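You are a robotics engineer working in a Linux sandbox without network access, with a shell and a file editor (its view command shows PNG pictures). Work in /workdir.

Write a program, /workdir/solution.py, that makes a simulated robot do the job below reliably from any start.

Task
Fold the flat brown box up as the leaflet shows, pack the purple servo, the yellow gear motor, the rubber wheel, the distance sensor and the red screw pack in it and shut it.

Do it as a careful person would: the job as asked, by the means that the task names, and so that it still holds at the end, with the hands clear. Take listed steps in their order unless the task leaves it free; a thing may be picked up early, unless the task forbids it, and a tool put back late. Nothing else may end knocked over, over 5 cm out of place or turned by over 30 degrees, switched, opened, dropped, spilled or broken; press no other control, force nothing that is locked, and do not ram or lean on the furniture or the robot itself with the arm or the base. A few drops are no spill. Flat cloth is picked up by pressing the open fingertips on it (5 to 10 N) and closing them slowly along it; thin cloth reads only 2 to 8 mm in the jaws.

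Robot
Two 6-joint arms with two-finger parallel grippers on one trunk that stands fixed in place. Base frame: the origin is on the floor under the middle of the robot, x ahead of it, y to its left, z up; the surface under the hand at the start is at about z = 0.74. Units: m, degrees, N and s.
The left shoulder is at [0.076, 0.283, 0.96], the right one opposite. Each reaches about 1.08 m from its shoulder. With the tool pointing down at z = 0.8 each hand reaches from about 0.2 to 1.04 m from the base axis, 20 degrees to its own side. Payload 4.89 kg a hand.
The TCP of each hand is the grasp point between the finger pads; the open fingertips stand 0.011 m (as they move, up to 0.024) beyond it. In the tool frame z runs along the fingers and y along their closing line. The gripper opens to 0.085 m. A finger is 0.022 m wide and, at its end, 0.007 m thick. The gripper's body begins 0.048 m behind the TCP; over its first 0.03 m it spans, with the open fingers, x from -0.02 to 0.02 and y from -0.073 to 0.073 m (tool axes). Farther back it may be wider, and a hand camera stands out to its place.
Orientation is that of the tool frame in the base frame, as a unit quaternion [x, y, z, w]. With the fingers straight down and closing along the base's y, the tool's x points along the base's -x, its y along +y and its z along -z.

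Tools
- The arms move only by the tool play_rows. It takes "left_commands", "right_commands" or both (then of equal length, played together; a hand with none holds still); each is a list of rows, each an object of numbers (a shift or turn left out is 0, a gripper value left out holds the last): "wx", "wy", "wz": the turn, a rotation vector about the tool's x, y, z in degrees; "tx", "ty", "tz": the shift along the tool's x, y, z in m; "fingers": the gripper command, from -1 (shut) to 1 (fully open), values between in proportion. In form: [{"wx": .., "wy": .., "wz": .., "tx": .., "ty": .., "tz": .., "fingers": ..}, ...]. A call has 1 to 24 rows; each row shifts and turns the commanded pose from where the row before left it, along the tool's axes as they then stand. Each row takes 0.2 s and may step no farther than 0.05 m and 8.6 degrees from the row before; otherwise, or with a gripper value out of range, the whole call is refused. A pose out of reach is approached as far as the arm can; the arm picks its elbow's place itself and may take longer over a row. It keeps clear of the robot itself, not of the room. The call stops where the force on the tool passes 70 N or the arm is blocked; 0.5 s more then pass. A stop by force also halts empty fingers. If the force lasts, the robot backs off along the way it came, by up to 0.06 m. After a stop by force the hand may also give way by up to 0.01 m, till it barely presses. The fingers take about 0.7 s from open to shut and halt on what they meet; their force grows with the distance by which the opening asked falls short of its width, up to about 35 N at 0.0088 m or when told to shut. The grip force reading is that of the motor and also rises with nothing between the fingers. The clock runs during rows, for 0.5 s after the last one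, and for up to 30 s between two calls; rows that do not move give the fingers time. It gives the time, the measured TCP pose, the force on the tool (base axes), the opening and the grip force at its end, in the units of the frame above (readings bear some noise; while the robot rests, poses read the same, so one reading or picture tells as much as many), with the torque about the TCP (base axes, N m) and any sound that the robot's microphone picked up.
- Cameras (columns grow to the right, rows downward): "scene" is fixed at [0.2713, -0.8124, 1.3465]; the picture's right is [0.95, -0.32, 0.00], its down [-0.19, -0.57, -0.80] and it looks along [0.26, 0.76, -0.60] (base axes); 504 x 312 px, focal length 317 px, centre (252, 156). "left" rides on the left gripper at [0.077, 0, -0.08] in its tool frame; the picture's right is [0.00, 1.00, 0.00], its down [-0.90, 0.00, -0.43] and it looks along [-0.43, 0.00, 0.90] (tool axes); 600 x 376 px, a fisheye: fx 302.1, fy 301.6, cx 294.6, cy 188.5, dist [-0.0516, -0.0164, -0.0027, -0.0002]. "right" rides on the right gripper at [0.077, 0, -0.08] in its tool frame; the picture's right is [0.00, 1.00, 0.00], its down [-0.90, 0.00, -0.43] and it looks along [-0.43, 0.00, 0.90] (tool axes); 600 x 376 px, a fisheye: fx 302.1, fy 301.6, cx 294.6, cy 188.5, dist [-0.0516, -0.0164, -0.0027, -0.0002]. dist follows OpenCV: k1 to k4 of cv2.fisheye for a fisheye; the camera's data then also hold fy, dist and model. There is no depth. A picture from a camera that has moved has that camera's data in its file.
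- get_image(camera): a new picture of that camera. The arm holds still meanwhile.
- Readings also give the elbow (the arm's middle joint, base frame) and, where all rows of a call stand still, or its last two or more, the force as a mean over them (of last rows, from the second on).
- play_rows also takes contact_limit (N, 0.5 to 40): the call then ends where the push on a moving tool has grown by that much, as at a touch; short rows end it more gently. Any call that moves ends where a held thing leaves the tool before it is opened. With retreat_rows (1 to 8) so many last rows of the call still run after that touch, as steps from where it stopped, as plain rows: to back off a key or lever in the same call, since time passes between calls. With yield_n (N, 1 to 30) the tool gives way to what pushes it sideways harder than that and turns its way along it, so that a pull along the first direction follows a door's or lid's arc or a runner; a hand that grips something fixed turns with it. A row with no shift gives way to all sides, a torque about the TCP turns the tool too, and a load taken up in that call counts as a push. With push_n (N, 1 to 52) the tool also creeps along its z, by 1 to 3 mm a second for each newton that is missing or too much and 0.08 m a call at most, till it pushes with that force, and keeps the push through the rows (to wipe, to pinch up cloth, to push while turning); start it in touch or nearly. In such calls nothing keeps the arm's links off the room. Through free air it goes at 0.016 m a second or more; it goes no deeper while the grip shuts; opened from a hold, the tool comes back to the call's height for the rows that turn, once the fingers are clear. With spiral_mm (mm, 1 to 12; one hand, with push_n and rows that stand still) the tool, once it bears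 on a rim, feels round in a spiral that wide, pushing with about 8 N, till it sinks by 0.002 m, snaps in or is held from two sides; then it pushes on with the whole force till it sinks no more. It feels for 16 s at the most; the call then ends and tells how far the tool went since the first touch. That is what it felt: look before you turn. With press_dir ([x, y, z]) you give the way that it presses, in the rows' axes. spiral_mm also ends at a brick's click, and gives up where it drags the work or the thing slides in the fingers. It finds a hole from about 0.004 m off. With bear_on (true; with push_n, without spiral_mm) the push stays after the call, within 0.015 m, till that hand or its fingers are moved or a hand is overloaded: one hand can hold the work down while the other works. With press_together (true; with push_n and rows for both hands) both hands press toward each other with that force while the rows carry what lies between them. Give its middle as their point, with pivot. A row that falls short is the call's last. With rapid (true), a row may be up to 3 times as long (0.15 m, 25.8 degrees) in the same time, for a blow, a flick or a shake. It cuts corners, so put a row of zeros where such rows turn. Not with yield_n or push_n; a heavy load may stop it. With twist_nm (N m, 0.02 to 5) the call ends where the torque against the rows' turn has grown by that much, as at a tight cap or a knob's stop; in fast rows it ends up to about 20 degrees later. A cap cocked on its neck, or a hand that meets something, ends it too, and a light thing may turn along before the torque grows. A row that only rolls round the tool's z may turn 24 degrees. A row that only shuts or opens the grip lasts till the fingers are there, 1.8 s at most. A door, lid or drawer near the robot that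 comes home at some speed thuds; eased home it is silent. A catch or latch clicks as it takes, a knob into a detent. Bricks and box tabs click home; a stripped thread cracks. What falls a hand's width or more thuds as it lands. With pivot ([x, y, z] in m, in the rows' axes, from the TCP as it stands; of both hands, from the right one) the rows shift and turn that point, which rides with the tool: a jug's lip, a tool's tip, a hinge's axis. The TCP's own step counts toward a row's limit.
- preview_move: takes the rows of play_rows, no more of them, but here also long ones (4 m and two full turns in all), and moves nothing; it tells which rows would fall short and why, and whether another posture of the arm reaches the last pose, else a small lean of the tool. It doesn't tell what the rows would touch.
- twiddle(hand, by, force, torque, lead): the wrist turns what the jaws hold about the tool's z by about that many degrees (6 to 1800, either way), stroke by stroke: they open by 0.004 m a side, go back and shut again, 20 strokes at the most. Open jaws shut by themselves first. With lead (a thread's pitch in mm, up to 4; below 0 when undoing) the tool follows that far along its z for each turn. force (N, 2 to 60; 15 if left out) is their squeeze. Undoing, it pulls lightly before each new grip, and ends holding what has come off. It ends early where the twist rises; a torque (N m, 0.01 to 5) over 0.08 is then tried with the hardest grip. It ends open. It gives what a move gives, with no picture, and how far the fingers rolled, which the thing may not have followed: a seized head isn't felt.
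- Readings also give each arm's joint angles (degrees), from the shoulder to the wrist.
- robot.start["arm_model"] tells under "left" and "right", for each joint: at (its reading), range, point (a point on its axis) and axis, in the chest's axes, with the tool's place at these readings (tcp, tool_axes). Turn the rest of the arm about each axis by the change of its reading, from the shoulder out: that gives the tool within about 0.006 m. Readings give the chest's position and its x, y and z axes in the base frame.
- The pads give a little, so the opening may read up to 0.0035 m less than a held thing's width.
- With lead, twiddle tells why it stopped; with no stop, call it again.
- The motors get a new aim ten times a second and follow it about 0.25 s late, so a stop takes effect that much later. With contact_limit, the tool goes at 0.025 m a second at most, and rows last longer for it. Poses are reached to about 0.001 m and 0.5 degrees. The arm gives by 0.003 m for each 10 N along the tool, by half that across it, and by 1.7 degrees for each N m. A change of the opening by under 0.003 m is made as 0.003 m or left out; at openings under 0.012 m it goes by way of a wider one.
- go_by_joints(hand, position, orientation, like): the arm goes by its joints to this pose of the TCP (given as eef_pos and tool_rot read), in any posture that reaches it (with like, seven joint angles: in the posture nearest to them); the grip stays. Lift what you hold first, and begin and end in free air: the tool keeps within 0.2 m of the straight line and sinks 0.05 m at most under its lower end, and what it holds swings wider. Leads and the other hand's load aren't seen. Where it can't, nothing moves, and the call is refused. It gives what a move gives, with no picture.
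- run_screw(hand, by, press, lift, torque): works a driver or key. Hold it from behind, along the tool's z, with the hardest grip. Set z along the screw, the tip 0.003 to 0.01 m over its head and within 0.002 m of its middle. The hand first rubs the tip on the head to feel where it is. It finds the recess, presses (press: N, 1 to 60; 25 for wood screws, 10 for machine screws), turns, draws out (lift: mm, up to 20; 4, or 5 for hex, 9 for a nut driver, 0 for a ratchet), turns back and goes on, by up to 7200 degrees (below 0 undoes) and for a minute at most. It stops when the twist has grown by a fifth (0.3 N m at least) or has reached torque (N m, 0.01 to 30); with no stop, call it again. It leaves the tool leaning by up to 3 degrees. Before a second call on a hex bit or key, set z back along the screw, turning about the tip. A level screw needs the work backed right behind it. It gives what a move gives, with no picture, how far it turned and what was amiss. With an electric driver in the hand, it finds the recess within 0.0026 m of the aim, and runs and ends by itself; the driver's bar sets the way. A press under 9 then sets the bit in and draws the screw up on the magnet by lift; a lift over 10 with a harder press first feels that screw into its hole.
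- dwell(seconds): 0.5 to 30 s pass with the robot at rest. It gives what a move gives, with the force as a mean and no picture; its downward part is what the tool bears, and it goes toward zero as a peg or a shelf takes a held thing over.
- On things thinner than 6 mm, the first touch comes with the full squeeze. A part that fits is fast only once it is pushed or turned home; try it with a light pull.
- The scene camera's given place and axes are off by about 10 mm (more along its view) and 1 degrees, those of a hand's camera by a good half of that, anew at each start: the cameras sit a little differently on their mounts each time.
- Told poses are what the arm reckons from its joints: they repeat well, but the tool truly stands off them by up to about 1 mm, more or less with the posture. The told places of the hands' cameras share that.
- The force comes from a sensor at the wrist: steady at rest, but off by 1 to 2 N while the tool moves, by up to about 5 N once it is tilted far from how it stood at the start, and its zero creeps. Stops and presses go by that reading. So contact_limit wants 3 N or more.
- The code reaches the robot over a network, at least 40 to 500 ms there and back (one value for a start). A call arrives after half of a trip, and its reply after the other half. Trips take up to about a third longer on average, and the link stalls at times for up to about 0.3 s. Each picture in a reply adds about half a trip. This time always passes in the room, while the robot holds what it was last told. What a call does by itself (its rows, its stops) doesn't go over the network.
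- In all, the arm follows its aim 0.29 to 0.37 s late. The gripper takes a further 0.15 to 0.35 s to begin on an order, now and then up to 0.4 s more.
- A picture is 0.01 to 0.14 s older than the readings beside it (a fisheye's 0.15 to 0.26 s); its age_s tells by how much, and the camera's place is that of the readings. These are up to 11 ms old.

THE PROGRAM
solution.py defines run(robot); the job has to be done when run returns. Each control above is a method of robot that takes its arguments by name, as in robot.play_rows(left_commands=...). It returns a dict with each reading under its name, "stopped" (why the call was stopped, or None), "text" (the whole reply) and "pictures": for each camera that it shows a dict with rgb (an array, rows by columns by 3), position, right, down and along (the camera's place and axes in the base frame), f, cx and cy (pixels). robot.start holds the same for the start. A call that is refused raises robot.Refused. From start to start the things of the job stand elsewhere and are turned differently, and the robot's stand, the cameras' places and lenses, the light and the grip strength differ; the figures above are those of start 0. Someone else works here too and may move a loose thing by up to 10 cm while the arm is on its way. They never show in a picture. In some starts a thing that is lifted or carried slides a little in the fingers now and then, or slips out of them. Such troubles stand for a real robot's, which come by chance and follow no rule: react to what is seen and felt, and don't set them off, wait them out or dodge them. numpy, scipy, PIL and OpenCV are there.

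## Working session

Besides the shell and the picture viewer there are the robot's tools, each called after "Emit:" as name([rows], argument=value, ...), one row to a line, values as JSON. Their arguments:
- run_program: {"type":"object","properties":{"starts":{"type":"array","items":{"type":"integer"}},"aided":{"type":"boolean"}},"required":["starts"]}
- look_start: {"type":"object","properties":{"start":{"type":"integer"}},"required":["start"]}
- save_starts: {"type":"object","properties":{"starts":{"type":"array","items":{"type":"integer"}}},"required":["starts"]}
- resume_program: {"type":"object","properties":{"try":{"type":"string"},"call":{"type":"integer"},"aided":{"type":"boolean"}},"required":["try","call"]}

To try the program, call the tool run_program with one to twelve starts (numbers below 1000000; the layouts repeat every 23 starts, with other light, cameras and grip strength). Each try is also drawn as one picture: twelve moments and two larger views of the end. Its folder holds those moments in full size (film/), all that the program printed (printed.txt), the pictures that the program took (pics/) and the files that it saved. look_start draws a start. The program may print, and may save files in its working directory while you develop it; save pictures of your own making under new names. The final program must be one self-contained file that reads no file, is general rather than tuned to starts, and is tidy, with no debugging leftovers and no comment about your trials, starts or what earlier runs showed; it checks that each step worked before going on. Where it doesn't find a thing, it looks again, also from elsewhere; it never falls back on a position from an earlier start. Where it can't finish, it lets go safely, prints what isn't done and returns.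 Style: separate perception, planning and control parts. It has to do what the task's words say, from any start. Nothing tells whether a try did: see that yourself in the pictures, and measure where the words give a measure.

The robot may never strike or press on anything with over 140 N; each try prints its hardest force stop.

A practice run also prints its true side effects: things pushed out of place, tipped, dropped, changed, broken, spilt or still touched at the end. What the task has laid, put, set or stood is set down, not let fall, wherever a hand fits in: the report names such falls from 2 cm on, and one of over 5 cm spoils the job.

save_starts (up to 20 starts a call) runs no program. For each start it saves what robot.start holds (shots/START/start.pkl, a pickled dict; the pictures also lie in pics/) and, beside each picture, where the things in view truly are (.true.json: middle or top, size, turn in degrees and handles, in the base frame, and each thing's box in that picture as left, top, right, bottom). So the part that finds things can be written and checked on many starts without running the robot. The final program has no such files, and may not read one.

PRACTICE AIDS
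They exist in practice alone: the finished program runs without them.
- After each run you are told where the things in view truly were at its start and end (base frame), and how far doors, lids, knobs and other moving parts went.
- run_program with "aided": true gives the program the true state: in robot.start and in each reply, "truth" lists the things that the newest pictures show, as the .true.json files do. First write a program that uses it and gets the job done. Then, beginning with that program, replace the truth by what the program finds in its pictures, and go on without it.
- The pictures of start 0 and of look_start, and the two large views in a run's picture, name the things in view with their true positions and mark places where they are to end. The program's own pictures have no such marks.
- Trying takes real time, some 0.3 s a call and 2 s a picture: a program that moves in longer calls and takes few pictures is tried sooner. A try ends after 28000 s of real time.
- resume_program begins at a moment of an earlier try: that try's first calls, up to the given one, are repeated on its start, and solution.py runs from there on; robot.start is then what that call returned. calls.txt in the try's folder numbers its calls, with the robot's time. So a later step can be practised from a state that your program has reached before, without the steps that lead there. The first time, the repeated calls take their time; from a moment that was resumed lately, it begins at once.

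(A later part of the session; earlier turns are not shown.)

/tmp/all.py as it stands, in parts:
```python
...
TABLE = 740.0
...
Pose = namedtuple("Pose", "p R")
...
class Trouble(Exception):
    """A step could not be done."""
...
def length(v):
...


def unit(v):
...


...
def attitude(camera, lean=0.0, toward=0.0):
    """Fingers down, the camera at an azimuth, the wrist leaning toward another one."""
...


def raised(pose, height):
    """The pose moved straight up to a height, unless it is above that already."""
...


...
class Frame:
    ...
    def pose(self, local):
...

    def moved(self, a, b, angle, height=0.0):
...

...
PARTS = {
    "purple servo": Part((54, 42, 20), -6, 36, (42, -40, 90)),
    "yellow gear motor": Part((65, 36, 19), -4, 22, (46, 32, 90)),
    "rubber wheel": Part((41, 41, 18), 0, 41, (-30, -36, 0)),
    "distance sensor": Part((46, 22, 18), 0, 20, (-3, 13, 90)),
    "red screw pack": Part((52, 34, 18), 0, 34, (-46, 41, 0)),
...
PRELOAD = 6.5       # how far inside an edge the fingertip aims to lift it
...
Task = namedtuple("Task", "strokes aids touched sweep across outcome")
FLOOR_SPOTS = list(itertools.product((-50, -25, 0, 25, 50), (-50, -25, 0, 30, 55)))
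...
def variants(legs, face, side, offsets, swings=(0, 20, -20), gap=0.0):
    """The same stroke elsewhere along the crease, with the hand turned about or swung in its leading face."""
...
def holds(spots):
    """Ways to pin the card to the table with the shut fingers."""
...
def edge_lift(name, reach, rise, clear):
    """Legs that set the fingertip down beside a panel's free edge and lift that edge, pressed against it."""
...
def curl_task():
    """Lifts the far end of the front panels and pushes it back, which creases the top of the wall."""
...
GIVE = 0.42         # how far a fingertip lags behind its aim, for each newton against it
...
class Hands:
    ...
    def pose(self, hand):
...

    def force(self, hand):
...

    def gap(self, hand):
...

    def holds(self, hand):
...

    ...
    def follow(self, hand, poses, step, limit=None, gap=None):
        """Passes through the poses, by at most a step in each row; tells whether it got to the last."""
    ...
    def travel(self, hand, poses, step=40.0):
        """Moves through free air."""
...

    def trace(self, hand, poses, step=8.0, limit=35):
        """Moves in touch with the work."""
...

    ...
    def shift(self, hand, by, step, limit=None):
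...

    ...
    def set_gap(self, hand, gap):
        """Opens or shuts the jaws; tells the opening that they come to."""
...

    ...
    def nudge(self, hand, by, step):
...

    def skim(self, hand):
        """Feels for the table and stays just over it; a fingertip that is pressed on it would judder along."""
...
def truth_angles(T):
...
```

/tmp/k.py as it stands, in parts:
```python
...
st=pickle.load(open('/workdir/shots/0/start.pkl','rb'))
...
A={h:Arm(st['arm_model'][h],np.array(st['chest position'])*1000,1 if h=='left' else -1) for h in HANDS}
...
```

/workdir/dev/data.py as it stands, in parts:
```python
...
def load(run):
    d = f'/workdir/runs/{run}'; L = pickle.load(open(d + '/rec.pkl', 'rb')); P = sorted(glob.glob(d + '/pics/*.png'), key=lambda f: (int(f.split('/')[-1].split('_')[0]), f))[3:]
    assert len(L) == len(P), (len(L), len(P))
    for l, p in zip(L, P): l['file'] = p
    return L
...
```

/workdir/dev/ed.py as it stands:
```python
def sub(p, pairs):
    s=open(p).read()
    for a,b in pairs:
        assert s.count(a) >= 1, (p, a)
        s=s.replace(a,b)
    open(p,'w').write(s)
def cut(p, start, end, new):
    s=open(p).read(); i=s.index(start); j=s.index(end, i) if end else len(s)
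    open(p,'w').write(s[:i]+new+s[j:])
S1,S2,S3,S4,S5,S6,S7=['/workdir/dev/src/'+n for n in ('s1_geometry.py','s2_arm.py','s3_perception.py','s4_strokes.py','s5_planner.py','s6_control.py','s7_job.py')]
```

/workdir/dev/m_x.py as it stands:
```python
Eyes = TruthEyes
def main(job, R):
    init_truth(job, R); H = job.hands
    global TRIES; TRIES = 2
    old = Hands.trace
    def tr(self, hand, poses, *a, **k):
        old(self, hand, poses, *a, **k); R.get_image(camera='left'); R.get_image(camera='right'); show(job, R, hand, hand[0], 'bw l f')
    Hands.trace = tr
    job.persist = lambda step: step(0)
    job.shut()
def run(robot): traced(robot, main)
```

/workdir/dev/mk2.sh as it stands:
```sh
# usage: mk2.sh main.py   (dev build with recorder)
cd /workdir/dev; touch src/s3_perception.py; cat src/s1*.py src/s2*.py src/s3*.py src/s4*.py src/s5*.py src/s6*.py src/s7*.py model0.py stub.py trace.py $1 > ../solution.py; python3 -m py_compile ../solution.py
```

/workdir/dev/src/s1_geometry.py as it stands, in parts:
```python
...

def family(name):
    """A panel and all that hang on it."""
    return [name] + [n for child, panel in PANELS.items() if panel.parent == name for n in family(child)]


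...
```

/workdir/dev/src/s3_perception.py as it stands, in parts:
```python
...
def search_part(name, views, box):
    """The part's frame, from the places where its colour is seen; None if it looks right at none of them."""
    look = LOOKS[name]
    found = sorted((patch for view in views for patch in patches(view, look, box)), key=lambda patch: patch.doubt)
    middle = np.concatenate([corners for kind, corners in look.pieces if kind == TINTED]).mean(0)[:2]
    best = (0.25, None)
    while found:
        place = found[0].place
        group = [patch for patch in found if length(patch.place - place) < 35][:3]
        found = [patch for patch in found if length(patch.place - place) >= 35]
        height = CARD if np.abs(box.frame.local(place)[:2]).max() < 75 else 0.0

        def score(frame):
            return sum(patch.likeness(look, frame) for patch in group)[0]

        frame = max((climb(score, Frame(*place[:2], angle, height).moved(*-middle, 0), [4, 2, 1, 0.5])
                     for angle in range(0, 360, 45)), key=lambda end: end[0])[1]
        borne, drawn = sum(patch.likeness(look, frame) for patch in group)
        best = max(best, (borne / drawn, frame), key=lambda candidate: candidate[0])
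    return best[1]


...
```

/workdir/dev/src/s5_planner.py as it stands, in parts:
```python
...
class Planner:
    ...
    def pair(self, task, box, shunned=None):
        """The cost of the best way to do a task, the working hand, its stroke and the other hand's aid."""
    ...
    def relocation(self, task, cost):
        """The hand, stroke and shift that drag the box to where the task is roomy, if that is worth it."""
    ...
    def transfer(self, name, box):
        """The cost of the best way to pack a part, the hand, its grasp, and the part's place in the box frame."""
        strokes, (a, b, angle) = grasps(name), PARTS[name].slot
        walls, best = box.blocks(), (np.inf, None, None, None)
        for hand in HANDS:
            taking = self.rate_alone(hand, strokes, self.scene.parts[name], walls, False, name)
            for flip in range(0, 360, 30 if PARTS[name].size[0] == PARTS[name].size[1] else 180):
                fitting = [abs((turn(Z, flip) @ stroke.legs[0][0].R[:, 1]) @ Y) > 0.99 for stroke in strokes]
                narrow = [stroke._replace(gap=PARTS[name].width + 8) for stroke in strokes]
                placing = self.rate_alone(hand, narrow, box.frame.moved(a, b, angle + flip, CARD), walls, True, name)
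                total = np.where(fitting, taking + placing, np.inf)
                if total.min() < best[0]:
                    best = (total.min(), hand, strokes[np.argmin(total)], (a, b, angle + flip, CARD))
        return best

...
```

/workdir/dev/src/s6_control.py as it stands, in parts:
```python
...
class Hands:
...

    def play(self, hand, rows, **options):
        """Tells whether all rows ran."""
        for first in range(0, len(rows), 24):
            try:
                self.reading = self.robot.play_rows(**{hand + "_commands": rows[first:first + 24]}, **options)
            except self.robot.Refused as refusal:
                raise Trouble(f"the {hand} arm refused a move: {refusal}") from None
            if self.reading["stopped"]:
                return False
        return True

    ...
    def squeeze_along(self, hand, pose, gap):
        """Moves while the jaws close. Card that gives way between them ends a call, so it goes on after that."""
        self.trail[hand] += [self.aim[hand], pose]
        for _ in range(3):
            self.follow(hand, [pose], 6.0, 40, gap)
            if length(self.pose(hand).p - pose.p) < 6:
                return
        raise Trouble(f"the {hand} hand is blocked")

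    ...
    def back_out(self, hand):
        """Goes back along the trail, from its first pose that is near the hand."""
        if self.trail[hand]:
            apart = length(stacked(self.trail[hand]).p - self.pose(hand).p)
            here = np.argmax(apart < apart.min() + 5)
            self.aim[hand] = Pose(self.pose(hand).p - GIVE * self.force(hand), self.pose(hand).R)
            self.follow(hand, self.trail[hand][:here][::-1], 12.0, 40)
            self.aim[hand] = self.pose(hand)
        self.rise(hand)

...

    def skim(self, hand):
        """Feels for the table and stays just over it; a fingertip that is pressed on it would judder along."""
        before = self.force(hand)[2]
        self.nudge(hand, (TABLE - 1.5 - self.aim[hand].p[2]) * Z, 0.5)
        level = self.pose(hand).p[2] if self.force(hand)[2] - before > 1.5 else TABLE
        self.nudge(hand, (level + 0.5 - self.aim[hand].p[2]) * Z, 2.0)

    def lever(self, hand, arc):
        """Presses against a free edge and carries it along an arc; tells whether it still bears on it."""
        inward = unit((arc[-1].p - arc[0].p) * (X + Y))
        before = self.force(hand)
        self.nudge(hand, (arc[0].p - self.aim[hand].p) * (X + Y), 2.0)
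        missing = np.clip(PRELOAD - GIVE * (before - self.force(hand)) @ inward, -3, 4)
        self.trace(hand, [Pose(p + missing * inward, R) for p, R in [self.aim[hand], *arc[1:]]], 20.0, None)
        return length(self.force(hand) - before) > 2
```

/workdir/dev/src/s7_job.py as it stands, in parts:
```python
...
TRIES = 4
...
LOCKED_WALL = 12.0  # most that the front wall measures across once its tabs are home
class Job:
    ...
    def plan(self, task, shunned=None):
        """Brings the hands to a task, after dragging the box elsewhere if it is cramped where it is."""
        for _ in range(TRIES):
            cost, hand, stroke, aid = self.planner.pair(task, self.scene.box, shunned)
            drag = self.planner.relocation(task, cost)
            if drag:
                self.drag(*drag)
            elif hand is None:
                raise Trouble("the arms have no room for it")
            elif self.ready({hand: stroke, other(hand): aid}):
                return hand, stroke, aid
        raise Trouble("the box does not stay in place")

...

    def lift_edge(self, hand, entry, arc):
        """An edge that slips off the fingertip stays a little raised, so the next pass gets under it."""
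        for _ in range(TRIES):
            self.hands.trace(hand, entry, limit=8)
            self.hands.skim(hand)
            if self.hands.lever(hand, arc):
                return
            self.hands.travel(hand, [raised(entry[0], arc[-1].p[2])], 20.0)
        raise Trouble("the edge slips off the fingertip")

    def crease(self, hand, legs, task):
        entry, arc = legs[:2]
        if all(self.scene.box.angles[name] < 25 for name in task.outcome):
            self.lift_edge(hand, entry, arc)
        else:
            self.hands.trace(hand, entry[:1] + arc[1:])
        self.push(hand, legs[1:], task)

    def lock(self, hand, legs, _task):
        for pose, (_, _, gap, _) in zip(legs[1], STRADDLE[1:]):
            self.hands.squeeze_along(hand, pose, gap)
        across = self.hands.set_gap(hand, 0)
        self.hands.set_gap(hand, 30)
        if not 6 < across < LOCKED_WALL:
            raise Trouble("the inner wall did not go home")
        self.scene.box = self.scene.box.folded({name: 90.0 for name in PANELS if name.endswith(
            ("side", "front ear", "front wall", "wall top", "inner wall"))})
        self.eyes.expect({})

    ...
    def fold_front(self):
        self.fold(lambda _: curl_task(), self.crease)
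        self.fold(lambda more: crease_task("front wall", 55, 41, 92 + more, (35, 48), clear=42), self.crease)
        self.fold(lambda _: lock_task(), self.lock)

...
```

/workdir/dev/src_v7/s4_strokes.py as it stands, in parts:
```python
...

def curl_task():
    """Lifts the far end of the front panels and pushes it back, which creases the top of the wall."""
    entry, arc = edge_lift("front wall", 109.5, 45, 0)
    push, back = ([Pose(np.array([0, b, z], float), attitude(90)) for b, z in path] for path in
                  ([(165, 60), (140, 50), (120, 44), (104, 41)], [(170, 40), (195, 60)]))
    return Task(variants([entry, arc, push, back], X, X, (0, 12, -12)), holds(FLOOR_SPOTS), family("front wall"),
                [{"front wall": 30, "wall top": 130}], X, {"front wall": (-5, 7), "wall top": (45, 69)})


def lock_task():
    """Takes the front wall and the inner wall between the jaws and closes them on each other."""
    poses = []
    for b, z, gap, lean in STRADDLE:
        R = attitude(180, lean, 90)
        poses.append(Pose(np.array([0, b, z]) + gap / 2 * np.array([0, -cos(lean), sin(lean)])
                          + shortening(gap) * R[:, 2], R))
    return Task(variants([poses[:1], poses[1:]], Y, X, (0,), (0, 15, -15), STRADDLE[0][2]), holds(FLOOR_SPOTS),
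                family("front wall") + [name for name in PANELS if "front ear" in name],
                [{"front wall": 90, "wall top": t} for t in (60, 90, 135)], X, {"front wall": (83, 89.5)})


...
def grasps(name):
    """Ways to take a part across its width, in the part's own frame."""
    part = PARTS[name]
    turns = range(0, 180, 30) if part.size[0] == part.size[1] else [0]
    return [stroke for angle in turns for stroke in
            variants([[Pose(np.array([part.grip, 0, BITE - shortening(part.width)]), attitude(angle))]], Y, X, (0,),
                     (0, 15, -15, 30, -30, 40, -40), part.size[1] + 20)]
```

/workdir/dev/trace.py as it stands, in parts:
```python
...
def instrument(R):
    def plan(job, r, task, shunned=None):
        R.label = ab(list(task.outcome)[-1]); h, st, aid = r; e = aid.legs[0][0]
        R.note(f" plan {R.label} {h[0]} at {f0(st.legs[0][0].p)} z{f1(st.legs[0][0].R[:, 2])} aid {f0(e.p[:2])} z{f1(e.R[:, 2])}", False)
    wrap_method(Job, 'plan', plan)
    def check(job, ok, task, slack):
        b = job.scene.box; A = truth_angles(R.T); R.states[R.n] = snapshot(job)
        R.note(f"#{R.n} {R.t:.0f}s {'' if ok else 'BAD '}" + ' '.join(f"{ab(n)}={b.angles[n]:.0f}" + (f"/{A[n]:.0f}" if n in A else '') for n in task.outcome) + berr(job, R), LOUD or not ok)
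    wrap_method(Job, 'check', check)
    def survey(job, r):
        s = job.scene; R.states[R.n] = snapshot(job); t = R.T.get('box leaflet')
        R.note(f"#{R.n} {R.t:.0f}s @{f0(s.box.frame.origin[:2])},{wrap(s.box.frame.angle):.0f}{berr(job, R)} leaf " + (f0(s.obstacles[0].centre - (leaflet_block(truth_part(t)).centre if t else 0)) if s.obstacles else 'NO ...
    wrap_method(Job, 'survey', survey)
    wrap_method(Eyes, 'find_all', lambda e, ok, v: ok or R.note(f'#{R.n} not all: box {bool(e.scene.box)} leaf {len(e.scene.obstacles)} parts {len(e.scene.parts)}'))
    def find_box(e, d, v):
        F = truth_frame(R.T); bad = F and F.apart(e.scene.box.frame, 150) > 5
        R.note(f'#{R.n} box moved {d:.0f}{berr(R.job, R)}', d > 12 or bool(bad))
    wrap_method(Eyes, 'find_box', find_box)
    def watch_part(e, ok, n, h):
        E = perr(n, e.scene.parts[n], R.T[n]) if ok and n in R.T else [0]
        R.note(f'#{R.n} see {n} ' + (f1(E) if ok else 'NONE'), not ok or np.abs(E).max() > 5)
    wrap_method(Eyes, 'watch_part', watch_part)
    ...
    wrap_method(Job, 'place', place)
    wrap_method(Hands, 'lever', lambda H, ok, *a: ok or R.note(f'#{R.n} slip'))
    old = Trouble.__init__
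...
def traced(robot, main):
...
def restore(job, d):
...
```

```bash
cd /workdir/runs && sh() { echo "== $1"; awk -v a=$2 -v b=$3 '{n=$1; sub("#","",n); if ((n+0>=a && n+0<=b)) print substr($0,1,60)}' $1/log.txt; }; sh 056_start140 320 346 ; sh 056_start143 370 393; grep -h -E "plan (fw|nw) . at -?1[34]" 056*/log.txt 054*/log.txt
```

```text
== 056_start140
  320 r 4rP -48.8,-230.5,6.0 F 3,-2,44 g0.0 
  321 l 4r 143.9,-205.4,62.0 F -0,-0,-0 g0.0 
  322 l 8r 143.9,-205.5,9.4 F -1,-1,0 g0.0 
  323 l 2r 143.9,-205.4,5.1 F -0,-1,0 g0.0 
  324 l 14r 143.8,-204.7,1.5 F -2,-1,3 g0.0 
  325 l 3r 144.4,-204.8,2.2 F -1,-2,1 g0.0 
  326 l 8r 137.7,-205.1,2.9 F 12,-2,-1 g0.0 
  327 l 7r 119.6,-205.5,30.7 F -1,-1,-0 g0.0 
#327 slip
  328 l 3r 144.3,-204.5,30.9 F -1,-1,-1 g0.0 
  329 l 5r 143.5,-205.2,4.6 F -1,-1,0 g0.0 
  330 l 14r 143.8,-204.9,1.4 F -1,-2,3 g0.0 
  331 l 3r 144.0,-204.9,2.3 F -1,-1,-0 g0.0 
  332 l 8r 137.6,-204.7,2.5 F 11,-1,-1 g0.0 
  333 l 7r 119.1,-204.7,30.5 F -1,-1,-0 g0.0 
#333 slip
  334 l 3r 144.0,-204.6,31.7 F -2,-1,-1 g0.0 
  335 l 5r 144.3,-205.1,3.7 F -1,-1,-0 g0.0 
  336 l 14r 143.9,-204.8,1.4 F -3,0,5 g0.0 
  337 l 3r 144.4,-204.6,1.5 F -2,-1,1 g0.0 
  338 l 8r 137.7,-204.2,1.7 F 11,-1,-1 g0.0 
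  339 l 7r 119.3,-204.5,30.4 F -1,-1,-0 g0.0 
#339 slip
  340 l 3r 143.8,-203.9,30.3 F -2,-1,-0 g0.0 
  341 l 5r 144.9,-205.6,4.4 F -1,-2,0 g0.0 
  342 l 14r 144.5,-205.0,1.3 F -1,-3,3 g0.0 
  343 l 3r 144.4,-204.9,2.0 F -1,-1,-0 g0.0 
  344 l 8r 136.9,-205.0,3.1 F 10,-0,0 g0.0 
  345 l 7r 122.5,-204.9,31.5 F 4,0,-0 g0.0 
  346 l 13r 60.6,-205.4,11.5 F -1,-1,4 g0.0 
== 056_start143
  370 l 2r 143.7,-225.3,5.3 F -1,0,1 g0.0 
  371 l 14r 144.7,-224.6,1.7 F -1,-0,3 g0.0 
  372 l 3r 144.2,-224.7,3.2 F -1,0,0 g0.0 
  373 l 8r 137.5,-224.4,4.5 F 14,-2,0 g0.0 
  374 l 6r 121.4,-224.3,31.3 F -1,0,0 g0.0 
#374 slip
  375 l 3r 144.3,-224.1,31.4 F -1,0,0 g0.0 
  376 l 5r 144.4,-225.8,5.1 F -1,0,1 g0.0 
  377 l 14r 144.4,-225.1,1.6 F -3,-1,6 g0.0 
  378 l 3r 144.6,-224.8,3.0 F -1,0,0 g0.0 
  379 l 8r 137.4,-223.9,3.7 F 13,-2,0 g0.0 
  380 l 7r 120.8,-224.1,31.0 F -1,0,0 g0.0 
#380 slip
  381 l 3r 144.9,-224.3,30.7 F -2,0,1 g0.0 
  382 l 5r 143.6,-225.4,5.0 F -1,-0,1 g0.0 
  383 l 14r 143.6,-224.7,1.8 F -1,-0,5 g0.0 
  384 l 3r 142.9,-224.6,3.1 F -1,1,0 g0.0 
  385 l 8r 137.4,-224.3,4.5 F 16,-2,0 g0.0 
  386 l 7r 121.1,-224.5,31.1 F -1,0,0 g0.0 
#386 slip
  387 l 3r 143.9,-224.3,31.2 F -2,0,0 g0.0 
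  388 l 5r 144.1,-224.9,4.5 F -1,0,0 g0.0 
  389 l 14r 144.0,-224.7,1.6 F -1,-0,5 g0.0 
  390 l 3r 143.4,-224.4,2.0 F -1,0,1 g0.0 
  391 l 8r 137.4,-224.3,3.8 F 14,-3,0 g0.0 
  392 l 6r 125.1,-223.9,32.9 F 7,-0,2 g0.0 
  393 l 13r 61.1,-224.4,10.3 F -1,1,5 g0.0 
 plan fw l at 144,-205,9 z0.0,-0.3,-0.9 aid -50,-230 z0.0,0.4,-0.9
 plan nw r at -144,-225,7 z0.0,0.0,-1.0 aid 25,-200 z-0.3,-0.3,-0.9
 plan fw r at 144,-225,9 z-0.0,0.3,-0.9 aid -50,-200 z-0.0,-0.4,-0.9
 plan nw l at -144,-225,9 z-0.0,-0.3,-0.9 aid 25,-230 z-0.4,0.4,-0.8
 plan fw l at 144,-225,9 z0.0,-0.3,-0.9 aid -50,-230 z0.0,0.4,-0.9
 plan nw l at -144,-225,9 z-0.0,-0.3,-0.9 aid 0,-260 z-0.3,0.3,-0.9
 plan fw l at 144,-225,7 z0.0,0.0,-1.0 aid -50,-230 z0.4,-0.4,-0.8
 plan nw r at -144,-225,9 z-0.0,-0.3,-0.9 aid 0,-230 z-0.6,0.0,-0.8
 plan fw r at 144,-225,7 z0.0,0.0,-1.0 aid -50,-200 z0.4,-0.4,-0.8
 plan nw l at -144,-225,9 z-0.0,-0.3,-0.9 aid 0,-230 z-0.3,0.3,-0.9
 plan fw r at 144,-225,7 z0.0,0.0,-1.0 aid -50,-200 z0.4,-0.4,-0.8
 plan nw l at -144,-225,9 z-0.0,-0.3,-0.9 aid 0,-260 z-0.3,0.3,-0.9
 plan fw r at 144,-205,9 z-0.0,0.3,-0.9 aid -25,-170 z-0.0,-0.4,-0.9
 plan nw r at -144,-225,9 z-0.0,-0.3,-0.9 aid 0,-230 z-0.6,0.0,-0.8
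 plan fw r at 144,-205,7 z0.0,0.0,-1.0 aid -50,-170 z-0.0,-0.6,-0.8
 plan nw r at -144,-225,9 z-0.0,-0.3,-0.9 aid 25,-200 z-0.4,-0.4,-0.8
```

```bash
cd /workdir/runs && sh() { echo "== $1"; awk -v a=$2 -v b=$3 '{n=$1; sub("#","",n); if ((n+0>=a && n+0<=b)) print substr($0,1,64)}' $1/log.txt; }; sh 056_start143 262 275 ; sh 056_start143 301 314; sh 056_start140 252 266; sh 056_start141 229 243; sh 054_start35 218 228; grep -h -E "plan fw . at 0,1[01]" 056*/log.txt 054*/log.txt
```

```text
== 056_start143
  262 l 6r -1.0,89.2,56.7 F -3,0,0 g85.3 
  263 l 5r -0.4,69.6,65.5 F -4,1,-0 g85.3 
  264 l 4r -0.7,54.0,67.5 F -3,4,1 g85.3 
  265 l 4r -0.7,66.9,59.4 F -2,1,1 g58.9 
  266 l 4r -1.1,65.1,53.2 F -2,2,1 g54.3 
  267 l 4r -0.5,65.7,49.1 F -1,1,5 g48.9 
  268 l 4r -0.4,66.7,41.3 F -1,1,4 g44.8 
  269 l 3r -0.6,66.8,31.9 F -3,3,9 g45.9 
  270 l 5r -0.8,66.4,19.7 F 1,-0,1 g44.0 stopped in row 3 (left 
  271 l 3r 0.3,66.3,9.7 F 0,0,3 g44.3 
  272 l 4r -0.3,75.3,9.8 F -2,-1,-0 g27.3 
  273 l 4r 0.1,78.9,11.0 F -2,-10,0 g20.5 
  274 l 1r 0.0,80.4,11.0 F -1,-5,0 g17.5 
  275 l 1r -0.3,80.8,11.4 F 0,-0,-0 g30.0 
#275 TROUBLE the inner wall did not go home
== 056_start143
  301 l 6r -0.3,89.5,57.6 F -3,1,0 g85.3 
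  302 l 5r -0.3,69.9,65.8 F -2,2,-1 g85.3 
  303 l 4r -0.2,54.4,67.9 F -4,4,0 g85.3 
  304 l 4r -0.2,67.3,60.4 F -2,2,1 g58.9 
  305 l 4r -0.5,65.7,53.2 F -3,3,-1 g53.2 
  306 l 4r 0.1,65.9,47.6 F -2,4,-1 g48.3 
  307 l 4r 0.2,67.4,41.3 F -1,4,3 g44.3 
  308 l 3r 0.3,66.7,30.5 F -0,2,4 g43.5 
  309 l 5r 0.3,66.9,10.2 F 1,2,1 g44.0 
  310 l 4r -0.7,75.4,11.2 F -1,-1,-1 g25.9 stopped in row 4 (lef
  311 l 4r -0.4,80.5,11.0 F -2,-7,0 g15.9 
  312 l 1r -0.6,83.4,11.2 F -4,5,1 g9.2 
  313 l 1r -0.3,82.7,11.7 F -0,0,-0 g30.5 heard: click, click
  314 l 6r 0.7,82.0,129.9 F -1,0,-1 g30.5 
== 056_start140
  252 l 6r -0.5,90.0,57.2 F -3,-1,-3 g85.2 
  253 l 5r -0.8,70.2,65.7 F -3,0,-4 g85.2 
  254 l 4r -0.5,54.5,68.0 F -3,3,-2 g85.2 
  255 l 4r -0.4,67.5,59.8 F -2,-0,-2 g58.8 
  256 l 4r -0.4,65.8,53.5 F -2,1,-0 g54.0 
  257 l 4r -0.6,66.4,49.0 F -3,-0,3 g48.4 
  258 l 4r -0.3,67.7,41.9 F -3,-1,2 g44.8 stopped in row 2 (left
  259 l 4r -0.2,65.8,35.9 F -2,3,20 g48.0 
  260 l 4r 0.4,66.4,27.5 F -1,0,2 g43.6 stopped in row 4 (left h
  261 l 5r 0.3,65.9,8.9 F 2,-0,2 g44.4 
  262 l 4r -0.3,74.8,10.8 F -1,-4,0 g26.8 
  263 l 4r -0.3,79.5,11.8 F -1,-8,2 g17.2 
  264 l 1r -0.2,83.1,11.8 F 1,4,5 g9.2 
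  265 l 1r -0.3,83.1,11.7 F -0,-0,0 g30.0 heard: click, click
  266 l 6r 0.7,82.3,129.8 F -0,-0,1 g30.0 
== 056_start141
  229 l 6r -1.1,88.6,57.3 F 3,0,-2 g85.2 
  230 l 5r -0.5,69.4,65.1 F 3,2,-4 g85.2 
  231 l 4r -0.7,53.5,67.4 F 5,4,-2 g85.2 
  232 l 4r -1.0,65.6,59.6 F 1,2,-1 g58.0 
  233 l 4r -0.3,65.1,54.2 F 3,2,-1 g52.4 
  234 l 4r -0.7,64.9,48.6 F 0,0,3 g48.0 
  235 l 4r -0.7,66.0,40.3 F -0,1,2 g45.2 
  236 l 3r -0.4,65.9,32.5 F -1,3,9 g44.4 
  237 l 5r -0.5,65.8,15.3 F -0,-0,-0 g43.6 stopped in row 4 (lef
  238 l 3r 0.4,66.0,9.4 F 1,-1,2 g43.2 
  239 l 4r -0.2,75.7,11.1 F -2,-1,-1 g25.2 
  240 l 4r 0.8,82.2,11.0 F 0,0,-0 g13.6 heard: click, click stop
  241 l 1r 1.4,83.5,11.2 F -1,4,1 g9.2 
  242 l 1r 0.7,82.5,10.5 F -0,1,-0 g30.0 
  243 l 6r 0.3,82.6,129.9 F 0,1,-0 g30.0 
== 054_start35
  218 l 3r -0.6,114.7,75.9 F 1,0,-0 g85.3 
  219 l 3r -0.0,114.9,64.2 F 1,0,0 g85.3 
  220 l 6r -0.1,89.6,58.5 F 1,1,-1 g85.3 
  221 l 5r -0.1,69.6,66.4 F 1,2,-1 g85.3 
  222 l 4r -0.2,54.1,68.4 F 0,5,1 g85.3 
  223 l 4r -0.2,67.1,60.5 F 1,2,1 g58.0 
  224 l 4r -0.2,65.4,54.4 F -0,2,2 g52.7 
  225 l 4r 0.3,65.4,49.9 F -1,0,4 g48.5 
  226 l 4r 0.3,67.2,42.1 F 2,-0,4 g46.0 
  227 l 3r 0.3,66.2,36.3 F -2,3,16 g46.0 
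#227 TROUBLE the left hand is blocked
  228 l 1r 0.5,66.9,36.5 F 0,0,1 g61.5 
```

```bash
cd /workdir/dev
python3 - <<'EOF'
from ed import *
cut(S6,'    def skim',None,'''    def skim(self, hand):
        """Feels for the table and bears on it lightly; a fingertip that is pressed on it would judder along."""
        before = self.force(hand)[2]
        self.nudge(hand, (TABLE - 1.5 - self.aim[hand].p[2]) * Z, 0.5)
        excess = self.force(hand)[2] - before - 3.5
        if abs(excess) > 1.2:
            self.nudge(hand, 0.35 * excess * Z, 0.5)

    def lever(self, hand, arc):
        """Presses against a free edge and carries it along an arc; tells whether the edge slipped off."""
        inward = unit((arc[-1].p - arc[0].p) * (X + Y))
        before = self.force(hand)
        self.nudge(hand, (arc[0].p - self.aim[hand].p) * (X + Y), 2.0)
        preload = (before - self.force(hand)) @ inward
        missing = np.clip(PRELOAD - GIVE * preload, -3, 4)
        self.trace(hand, [Pose(p + missing * inward, R) for p, R in [self.aim[hand], *arc[1:]]], 20.0, None)
        return preload > 4 and (before - self.force(hand)) @ inward < 2.5


''')
cut(S7,'    def lift_edge','    def lock','''    def crease(self, hand, legs, task):
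        """An edge that slips off the fingertip stays a little raised, so the next pass gets under it."""
        entry, arc = legs[:2]
        for _ in range(TRIES):
            self.hands.trace(hand, entry, limit=8)
            self.hands.skim(hand)
            if not self.hands.lever(hand, arc):
                return self.push(hand, legs[1:], task)
            self.hands.travel(hand, [raised(entry[-1], arc[-1].p[2])], 20.0)
        raise Trouble("the edge slips off the fingertip")

''')
sub(S7,[('self.hands.trace(hand, entry, limit=8)','self.hands.trace(hand, entry[-2:], limit=8)'),
('curl_task(), self','curl_task(self.scene.box), self'),
('''            cost, hand, stroke, aid = self.planner.pair(task, self.scene.box, shunned)
            drag = self.planner.relocation(task, cost)
''','''            cost, hand, stroke, aid = self.planner.pair(task, self.scene.box, shunned)
            drag = None if shunned else self.planner.relocation(task, cost)
''')])
cut(S4,'def curl_task','def lock_task','''def curl_task(box):
    """Lifts the far end of the front panels a little and pushes it back, so that they buckle at the wall's top."""
    entry, arc = edge_lift("front wall", 109.5, 27, 0)
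    flatten, push, back = ([Pose(np.array([0, b, z], float), attitude(90)) for b, z in path] for path in (
        [(135, 10)], [(179, 52), (165, 57), (140, 50), (120, 44), (104, 41)], [(170, 40), (195, 60)]))
    legs = [flatten * (box.angles["front wall"] > 25) + entry, arc, push, back]
    return Task(variants(legs, X, X, (0, 12, -12)), holds(FLOOR_SPOTS), family("front wall"),
                [{"front wall": 30, "wall top": 130}], X, {"front wall": (-5, 7), "wall top": (45, 69)})


''')
sub(S3,[('''        borne, drawn = sum(''','''        if is_round(name):
            frame = frame.moved(0, 0, -frame.angle)
        borne, drawn = sum(''')])
sub(S1,[('def family(name):','''def is_round(name):
    return PARTS[name].size[0] == PARTS[name].size[1]


def family(name):''')])
sub(S4,[('part.size[0] == part.size[1]','is_round(name)')])
sub(S5,[('PARTS[name].size[0] == PARTS[name].size[1]','is_round(name)')])
sub('trace.py',[("lambda H, ok, *a: ok or R.note","lambda H, sl, *a: sl and R.note")])
open('st.py','w').write('''import sys, pickle, numpy as np
# usage: st.py RUN CALL  -> state.py
np.set_printoptions(threshold=10**6, precision=8)
S = pickle.load(open(f'/workdir/runs/{sys.argv[1]}/states.pkl', 'rb')); n = max(k for k in S if k <= int(sys.argv[2])); print('state', n, sorted(S))
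open('state.py', 'w').write('from numpy import array, float32\\nSTATE = ' + repr(S[n]) + '\\n')
''')
sub('mk2.sh',[('trace.py $1','trace.py $2 $1')])
open('m_x.py','w').write('''def main(job, R):
    restore(job, STATE); job.fold_front()
def run(robot): traced(robot, main)
''')
EOF
python3 st.py 056_start156 162; sh mk2.sh m_x.py state.py; sed -n '160,164p' ../runs/056_start156/calls.txt | cut -c1-150
```

```text
state 162 [36, 61, 85, 104, 123, 142, 162, 193, 213, 234, 256]
160 322.6 s get_image
161 322.8 s get_image
162 323.1 s get_image
163 326.9 s play_rows
164 332.7 s play_rows
```

Emit:
resume_program(try="056_start156", call=162, aided=true)

```text
start 156: the program ran to its end; ended at 649 s after 154 calls; force stops 0; side effects: none; picture: runs/057_start156/film.png
truly, at the start (base frame, m): flat brown box middle [0.651, -0.154, 0.741], turned -103.0 degrees; purple servo middle [0.424, 0.001, 0.75], turned 129.0 degrees; flat brown box inside top [0.653, -0.155, 0.743], turned -103.0 degrees; yellow gear motor middle [0.506, 0.108, 0.749], turned -153.0 degrees; rubber wheel middle [0.387, -0.052, 0.749], turned -146.0 degrees; distance sensor middle [0.634, 0.138, 0.749], turned -124.0 degrees; red screw pack middle [0.571, 0.218, 0.749], turned 144.0 degrees; flat brown box right side middle [0.626, -0.265, 0.741], turned to -0.0 degrees (shut 90.0, open 0.0); flat brown box right front ear middle [0.516, -0.239, 0.741], turned to -0.0 degrees (shut 90.0, open 0.0); flat brown box front wall middle [0.541, -0.129, 0.741], turned to -0.0 degrees (shut 90.0, open 0.0); flat brown box wall top middle [0.512, -0.122, 0.741], turned to -0.0 degrees (shut 90.0, open 0.0); flat brown box inner wall middle [0.483, -0.115, 0.741], turned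 to -0.0 degrees (shut 90.0, open 0.0); flat brown box right back ear middle [0.735, -0.29, 0.741], turned to 0.0 degrees (shut 90.0, open 0.0); flat brown box back wall middle [0.762, -0.18, 0.741], turned to -0.0 degrees (shut 90.0, open 0.0); flat brown box left side middle [0.677, -0.044, 0.741], turned to -0.0 degrees (shut 90.0, open 0.0); flat brown box left front ear middle [0.568, -0.019, 0.741], turned to -0.0 degrees (shut 90.0, open 0.0)
truly, at the end (base frame, m): flat brown box middle [0.63, -0.151, 0.741], turned -103.0 degrees; purple servo middle [0.424, 0.001, 0.75], turned 129.0 degrees; flat brown box inside top [0.631, -0.152, 0.743], turned -103.0 degrees; yellow gear motor middle [0.506, 0.108, 0.749], turned -153.0 degrees; rubber wheel middle [0.387, -0.052, 0.749], turned -146.0 degrees; distance sensor middle [0.634, 0.138, 0.749], turned -124.0 degrees; red screw pack middle [0.571, 0.218, 0.749], turned 144.0 degrees; flat brown box wall top middle [0.548, -0.133, 0.795], turned to 81.0 degrees (shut 90.0, open 0.0); flat brown box inner wall middle [0.552, -0.134, 0.769], turned to 98.1 degrees (shut 90.0, open 0.0); flat brown box front wall middle [0.545, -0.132, 0.768], turned to 89.5 degrees (shut 90.0, open 0.0); flat brown box left side middle [0.649, -0.066, 0.768], turned to 88.7 degrees (shut 90.0, open 0.0); flat brown box left front ear middle [0.561, -0.076, 0.769], turned to 89.6 degrees (shut 90.0, open 0.0); flat brown box left back ear middle [0.742, -0.112, 0.769], turned to 53.9 degrees (shut 90.0, open 0.0); flat brown box right side middle [0.61, -0.236, 0.768], turned to 88.7 degrees (shut 90.0, open 0.0); flat brown box right back ear middle [0.713, -0.236, 0.769], turned to 54.3 degrees (shut 90.0, open 0.0); flat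 brown box back wall middle [0.74, -0.177, 0.741], turned to 0.0 degrees (shut 90.0, open 0.0)
truly, parts that move: flat brown box right side turns from 90 (shut) to 0 (open) degrees: -0 at the start, -0 to 160.1 on the way, 88.7 at the end; flat brown box right front ear turns from 90 (shut) to 0 (open) degrees: -0 at the start, -70.8 to 143.3 on the way, 89.6 at the end; flat brown box front wall turns from 90 (shut) to 0 (open) degrees: -0 at the start, -0 to 90 on the way, 89.5 at the end; flat brown box wall top turns from 90 (shut) to 0 (open) degrees: -0 at the start, -0 to 129.6 on the way, 81 at the end; flat brown box inner wall turns from 90 (shut) to 0 (open) degrees: -0 at the start, -0 to 108.9 on the way, 98.1 at the end; flat brown box right back ear turns from 90 (shut) to 0 (open) degrees: 0 at the start, -70.7 to 108.1 on the way, 54.3 at the end; flat brown box back wall turns from 90 (shut) to 0 (open) degrees: -0 at the start, -0 to 0.6 on the way, 0 at the end; flat brown box left side turns from 90 (shut) to 0 (open) degrees: -0 at the start, -0 to 152.3 on the way, 88.7 at the end
#24 372s fw=0/0 wt=70/66 e0.6,0.0,0.1
#47 417s fw=46/47 e0.7,-0.3,0.0
  66 l 4r 0.4,67.4,40.9 F -2,1,4 g44.4 stopped in row 2 (lef stopped in row 2 (left hand): the held thing left the tool; the comman
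#68 TROUBLE the left hand is blocked
  100 l 4r -0.4,65.2,53.7 F -3,5,1 g52.8 stopped in row 4 (l stopped in row 4 (left hand): the held thing left the tool; the comman
  103 l 3r -0.3,66.5,29.6 F 1,1,2 g43.6 stopped in row 3 (le stopped in row 3 (left hand): the held thing left the tool; the comman
  105 l 4r 0.3,75.5,9.6 F 1,-0,-0 g25.6 stopped in row 3 (le stopped in row 3 (left hand): the held thing left the tool; the comman
#108 TROUBLE the inner wall did not go home
  143 r 3r -0.7,65.8,29.8 F 0,-2,1 g45.2 stopped in row 3 (r stopped in row 3 (right hand): the held thing left the tool; the comma
  145 r 4r 0.2,75.3,9.3 F 1,-1,1 g26.0 stopped in row 4 (rig stopped in row 4 (right hand): the held thing left the tool; the comma
#154 648s fw=90/90 e1.2,-0.6,0.1
calls 154 sim 648s real 302s cpu 14s
```

```bash
cd /workdir/runs && cat > ../dev/lg <<'EOF'
#!/bin/sh
awk -v a=$2 -v b=$3 -v w=${4:-64} '{n=$1; sub("#","",n); if ((n+0>=a && n+0<=b)) print substr($0,1,w)}' /workdir/runs/$1*/log.txt
EOF
chmod +x ../dev/lg; ../dev/lg 057 12 18; ../dev/lg 057 60 70; ../dev/lg 057 96 109;  ../dev/lg 057 136 149; cd ../dev; python3 - <<'EOF'
from off import *
L = data.load('057_start156')
for l in L:
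    if l['camera']=='scene':
        T={t['name']:t for t in l['reply']['truth']}; A=truth_angles(T); print(l['n'], {k:round(v) for k,v in A.items() if k in('front wall','wall top','inner wall','far side','near side','far front ear','near front ear')})
EOF
```

```text
  12 l 8r 0.3,214.1,6.2 F 0,1,0 g0.0 
  13 l 2r -0.2,213.8,1.9 F 0,0,1 g0.0 
  14 l 9r 0.2,214.0,-0.1 F 2,2,5 g0.0 
  15 l 8r 0.2,208.2,0.1 F 4,21,8 g0.0 
  16 l 7r -0.1,194.9,43.8 F 0,8,2 g0.0 
  17 l 13r 0.1,104.7,40.8 F 0,2,1 g0.0 
  18 l 12r -0.1,195.3,59.9 F 0,0,0 g0.0 
  60 l 6r 0.1,89.8,58.1 F -2,4,0 g85.2 
  61 l 5r 0.8,70.0,66.0 F -3,5,-1 g85.2 
  62 l 4r 0.2,54.9,68.6 F -3,8,2 g85.2 
  63 l 4r 0.8,68.1,60.6 F -3,5,1 g58.8 
  64 l 4r 0.9,65.7,54.8 F -2,4,1 g54.0 
  65 l 4r 0.6,66.1,50.1 F -1,2,5 g48.8 
  66 l 4r 0.4,67.4,40.9 F -2,1,4 g44.4 stopped in row 2 (left ha
  67 l 4r 0.4,65.2,36.6 F 1,1,17 g49.6 
  68 l 4r 0.3,66.2,37.5 F -1,3,1 g44.4 
#68 TROUBLE the left hand is blocked
  69 l 1r 0.7,65.5,37.1 F 0,1,1 g59.2 
  70 l 23r -0.1,114.9,120.5 F -3,4,1 g59.2 
  96 l 6r -0.6,88.6,56.5 F -3,4,0 g85.2 
  97 l 5r -0.5,68.9,64.9 F -2,6,-0 g85.2 
  98 l 4r -0.6,53.8,67.7 F -4,8,0 g85.2 
  99 l 4r -0.2,65.8,59.5 F -2,6,2 g58.8 
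  100 l 4r -0.4,65.2,53.7 F -3,5,1 g52.8 stopped in row 4 (left 
  101 l 4r 0.1,65.4,47.9 F -3,2,4 g49.2 
  102 l 4r 0.1,67.5,39.1 F -1,3,2 g44.4 
  103 l 3r -0.3,66.5,29.6 F 1,1,2 g43.6 stopped in row 3 (left h
  104 l 5r -0.3,66.3,9.6 F -1,-0,3 g44.0 
  105 l 4r 0.3,75.5,9.6 F 1,-0,-0 g25.6 stopped in row 3 (left h
  106 l 4r 0.1,78.5,10.7 F -2,-10,0 g20.8 
  107 l 1r -0.2,79.4,11.1 F 0,-8,0 g18.8 
  108 l 1r -0.0,79.8,11.1 F -0,0,0 g30.4 
#108 TROUBLE the inner wall did not go home
  109 l 1r -0.7,79.7,10.7 F -0,0,0 g45.6 
  136 r 6r -0.2,89.1,57.2 F -2,0,0 g85.2 
  137 r 5r 0.1,70.3,65.4 F -1,2,-1 g85.2 
  138 r 4r -0.7,54.2,67.2 F -2,4,1 g85.2 
  139 r 4r -0.5,67.1,60.2 F -1,2,1 g58.4 
  140 r 4r -0.5,65.2,53.2 F -2,3,-2 g54.0 
  141 r 4r -0.5,66.0,47.6 F 0,2,-1 g48.0 
  142 r 4r -0.2,67.5,40.4 F 0,2,1 g42.4 
  143 r 3r -0.7,65.8,29.8 F 0,-2,1 g45.2 stopped in row 3 (right
  144 r 5r 0.6,66.8,8.9 F 0,-2,1 g45.2 
  145 r 4r 0.2,75.3,9.3 F 1,-1,1 g26.0 stopped in row 4 (right h
  146 r 4r 0.3,79.5,11.6 F -1,-9,0 g15.6 
  147 r 1r -0.2,82.5,11.6 F 2,1,2 g9.2 
  148 r 1r -0.1,82.5,11.5 F -0,-1,0 g30.4 heard: click, click
  149 r 6r -0.5,81.8,130.5 F -0,-1,0 g30.4 Traceback (most recent call last):
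  File "<stdin>", line 2, in <module>
  File "/workdir/dev/data.py", line 4, in load
    assert len(L) == len(P), (len(L), len(P))
           ^^^^^^^^^^^^^^^^
AssertionError: (34, 32)
```

```bash
cd /workdir/dev && ./lg 057 66 68 400; sed -n '228,231p' ../runs/057_start156/calls.txt | cut -c1-300; python3 - <<'EOF'
from ed import *
sub(S6,[('''        for _ in range(3):
            self.follow(hand, [pose], 6.0, 40, gap)
            if length(self.pose(hand).p - pose.p) < 6:
                return
''','''        for _ in range(4):
            self.follow(hand, [pose], 6.0, 40, gap)
            if length(self.pose(hand).p - pose.p) < 6:
                return
            self.reckon_aim(hand)
'''),
('''            self.aim[hand] = Pose(self.pose(hand).p - GIVE * self.force(hand), self.pose(hand).R)
''','''            self.reckon_aim(hand)
'''),
('''    def play(self''','''    def reckon_aim(self, hand):
        """Takes the aim from where the hand is and what it pushes against."""
        self.aim[hand] = Pose(self.pose(hand).p - GIVE * self.force(hand), self.pose(hand).R)

    def play(self''')])
sub(S7,[('''        across = self.hands.set_gap(hand, 0)
''','''        if self.hands.set_gap(hand, 0) > LOCKED_WALL:
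            # The tabs drag on the floor; pulling outward adds to the force of the inner jaw.
            self.hands.shift(hand, 12 * self.scene.box.frame.R @ Y, 2.0, 30)
            self.hands.follow(hand, legs[1][-1:], 3.0, 30)
        across = self.hands.gap(hand)
''')])
sub('data.py',[("key=lambda f: (int(f.split('/')[-1].split('_')[0]), f))[3:]","key=lambda f: (int(f.split('/')[-1].split('_')[0]), f))[-len(L):] if L else []")])
EOF
ls ../runs/057_start156/pics | head -8; sh mk2.sh m_x.py state.py
```

```text
  66 l 4r 0.4,67.4,40.9 F -2,1,4 g44.4 stopped in row 2 (left hand): the held thing left the tool; the commanded pose is now the measured one
  67 l 4r 0.4,65.2,36.6 F 1,1,17 g49.6 
  68 l 4r 0.3,66.2,37.5 F -1,3,1 g44.4 
#68 TROUBLE the left hand is blocked
228 455.3 s play_rows
229 456.9 s play_rows
230 460.8 s play_rows
231 462.2 s play_rows
195_right.json
195_right.png
200_scene.json
200_scene.png
201_left.json
201_left.png
202_right.json
202_right.png
```

Emit:
resume_program(try="056_start156", call=162, aided=true)

```text
start 156: the program ran to its end; ended at 373 s after 24 calls; force stops 0; side effects: none; picture: runs/058_start156/film.png
truly, at the start (base frame, m): flat brown box middle [0.651, -0.154, 0.741], turned -103.0 degrees; purple servo middle [0.424, 0.001, 0.75], turned 129.0 degrees; flat brown box inside top [0.653, -0.155, 0.743], turned -103.0 degrees; yellow gear motor middle [0.506, 0.108, 0.749], turned -153.0 degrees; rubber wheel middle [0.387, -0.052, 0.749], turned -146.0 degrees; distance sensor middle [0.634, 0.138, 0.749], turned -124.0 degrees; red screw pack middle [0.571, 0.218, 0.749], turned 144.0 degrees; flat brown box right side middle [0.626, -0.265, 0.741], turned to -0.0 degrees (shut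 90.0, open 0.0); flat brown box right front ear middle [0.516, -0.239, 0.741], turned to -0.0 degrees (shut 90.0, open 0.0); flat brown box front wall middle [0.541, -0.129, 0.741], turned to -0.0 degrees (shut 90.0, open 0.0); flat brown box wall top middle [0.512, -0.122, 0.741], turned to -0.0 degrees (shut 90.0, open 0.0); flat brown box inner wall middle [0.483, -0.115, 0.741], turned to -0.0 degrees (shut 90.0, open 0.0); flat brown box right back ear middle [0.735, -0.29, 0.741], turned to 0.0 degrees (shut 90.0, open 0.0); flat brown box back wall middle [0.762, -0.18, 0.741], turned to -0.0 degrees (shut 90.0, open 0.0); flat brown box left side middle [0.677, -0.044, 0.741], turned to -0.0 degrees (shut 90.0, open 0.0); flat brown box left front ear middle [0.568, -0.019, 0.741], turned to -0.0 degrees (shut 90.0, open 0.0)
truly, at the end (base frame, m): flat brown box middle [0.638, -0.151, 0.741], turned -103.0 degrees; purple servo middle [0.424, 0.001, 0.75], turned 129.0 degrees; flat brown box inside top [0.64, -0.151, 0.743], turned -103.0 degrees; yellow gear motor middle [0.506, 0.108, 0.749], turned -153.0 degrees; rubber wheel middle [0.387, -0.052, 0.749], turned -146.0 degrees; distance sensor middle [0.634, 0.138, 0.749], turned -124.0 degrees; red screw pack middle [0.571, 0.218, 0.749], turned 144.0 degrees; flat brown box inner wall middle [0.472, -0.112, 0.753], turned to 0.3 degrees (shut 90.0, open 0.0); flat brown box right back ear middle [0.721, -0.238, 0.771], turned to 54.5 degrees (shut 90.0, open 0.0); flat brown box left back ear middle [0.751, -0.108, 0.772], turned to 54.1 degrees (shut 90.0, open 0.0); flat brown box right side middle [0.618, -0.239, 0.768], turned to 82.2 degrees (shut 90.0, open 0.0); flat brown box wall top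 middle [0.499, -0.119, 0.743], turned to 18.8 degrees (shut 90.0, open 0.0); flat brown box back wall middle [0.749, -0.176, 0.741], turned to -0.0 degrees (shut 90.0, open 0.0); flat brown box left side middle [0.659, -0.062, 0.768], turned to 79.9 degrees (shut 90.0, open 0.0); flat brown box left front ear middle [0.564, -0.068, 0.773], turned to 73.8 degrees (shut 90.0, open 0.0); flat brown box right front ear middle [0.535, -0.191, 0.772], turned to 73.6 degrees (shut 90.0, open 0.0)
truly, parts that move: flat brown box right side turns from 90 (shut) to 0 (open) degrees: -0 at the start, -0 to 82.2 on the way, 82.2 at the end; flat brown box right front ear turns from 90 (shut) to 0 (open) degrees: -0 at the start, -0 to 73.7 on the way, 73.6 at the end; flat brown box front wall turns from 90 (shut) to 0 (open) degrees: -0 at the start, -0 to 8.2 on the way, 0.6 at the end; flat brown box wall top turns from 90 (shut) to 0 (open) degrees: -0 at the start, -0 to 18.8 on the way, 18.8 at the end; flat brown box inner wall turns from 90 (shut) to 0 (open) degrees: -0 at the start, -0 to 14.5 on the way, 0.3 at the end; flat brown box right back ear turns from 90 (shut) to 0 (open) degrees: 0 at the start, 0 to 54.5 on the way, 54.5 at the end; flat brown box back wall turns from 90 (shut) to 0 (open) degrees: -0 at the start, -0 to 0.3 on the way, -0 at the end; flat brown box left side turns from 90 (shut) to 0 (open) degrees: -0 at the start, -0 to 80 on the way, 79.9 at the end
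#24 372s BAD fw=10/0 wt=1/19 e0.8,-0.7,0.1
ob, STATE); job.fold_front()
                         ~~~~~~~~~~~~~~^^
  File "solution.py", line 1587, in fold_front
    self.fold(lambda _: curl_task(self.scene.box), self.crease)
    ~~~~~~~~~^^^^^^^^^^^^^^^^^^^^^^^^^^^^^^^^^^^^^^^^^^^^^^^^^^
  File "solution.py", line 1535, in fold
    self.persist(step)
    ~~~~~~~~~~~~^^^^^^
  File "solution.py", line 1435, in persist
    if step(attempt):
       ~~~~^^^^^^^^^
  File "solution.py", line 1523, in step
    task = make_task(5 * attempt)
  File "solution.py", line 1587, in <lambda>
    self.fold(lambda _: curl_task(self.scene.box), self.crease)
                        ~~~~~~~~~^^^^^^^^^^^^^^^^
  File "solution.py", line 930, in curl_task
    legs = [flatten * (box.angles["front wall"] > 25) + entry, arc, push, back]
            ~~~~~~~~^~~~~~~~~~~~~~~~~~~~~~~~~~~~~~~~~
TypeError: can't multiply sequence by non-int of type 'numpy.bool'

calls 24 sim 372s real 47s cpu 2s
```

```bash
cd /workdir/dev && ./lg 058 9 19 100; sed -i 's/legs = \[flatten \* (box.angles\["front wall"\] > 25) + entry, arc/legs = [flatten + entry if box.angles["front wall"] > 25 else entry, arc/' src/s4_strokes.py; grep -n "flatten" src/s4_strokes.py
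```

```text
  9 r 10rP -0.4,-49.7,6.3 F -2,9,46 g0.0 
  10 r 4rP -0.4,-49.7,6.4 F 3,-1,44 g0.0 
  11 l 4r 0.5,214.2,62.0 F 0,0,1 g0.0 
  12 l 8r 0.4,214.2,6.3 F 0,1,0 g0.0 
  13 l 2r 0.3,213.7,2.1 F 0,0,1 g0.0 
  14 l 9r 0.2,213.8,-0.1 F 1,3,4 g0.0 
  15 l 8r 0.1,208.2,0.1 F 2,23,9 g0.0 
  16 l 7r -0.2,195.4,43.6 F 1,8,2 g0.0 
  17 l 13r 0.4,104.7,40.6 F 0,1,0 g0.0 
  18 l 12r -0.2,195.9,59.8 F 0,0,0 g0.0 
  19 l 4r -0.2,195.5,129.6 F 1,0,-0 g0.0 
100:    flatten, push, back = ([Pose(np.array([0, b, z], float), attitude(90)) for b, z in path] for path in (
102:    legs = [flatten + entry if box.angles["front wall"] > 25 else entry, arc, push, back]
```

```bash
cd /workdir/dev && python3 - <<'EOF'
from ed import *
sub(S4,[('109.5, 27, 0','109.5, 30, 0'),('[(179, 52), (165, 57), (140, 50), (120, 44), (104, 41)]','[(140, 47), (120, 44), (104, 41)]')])
EOF
sh mk2.sh m_x.py state.py
```

```text
(no output)
```

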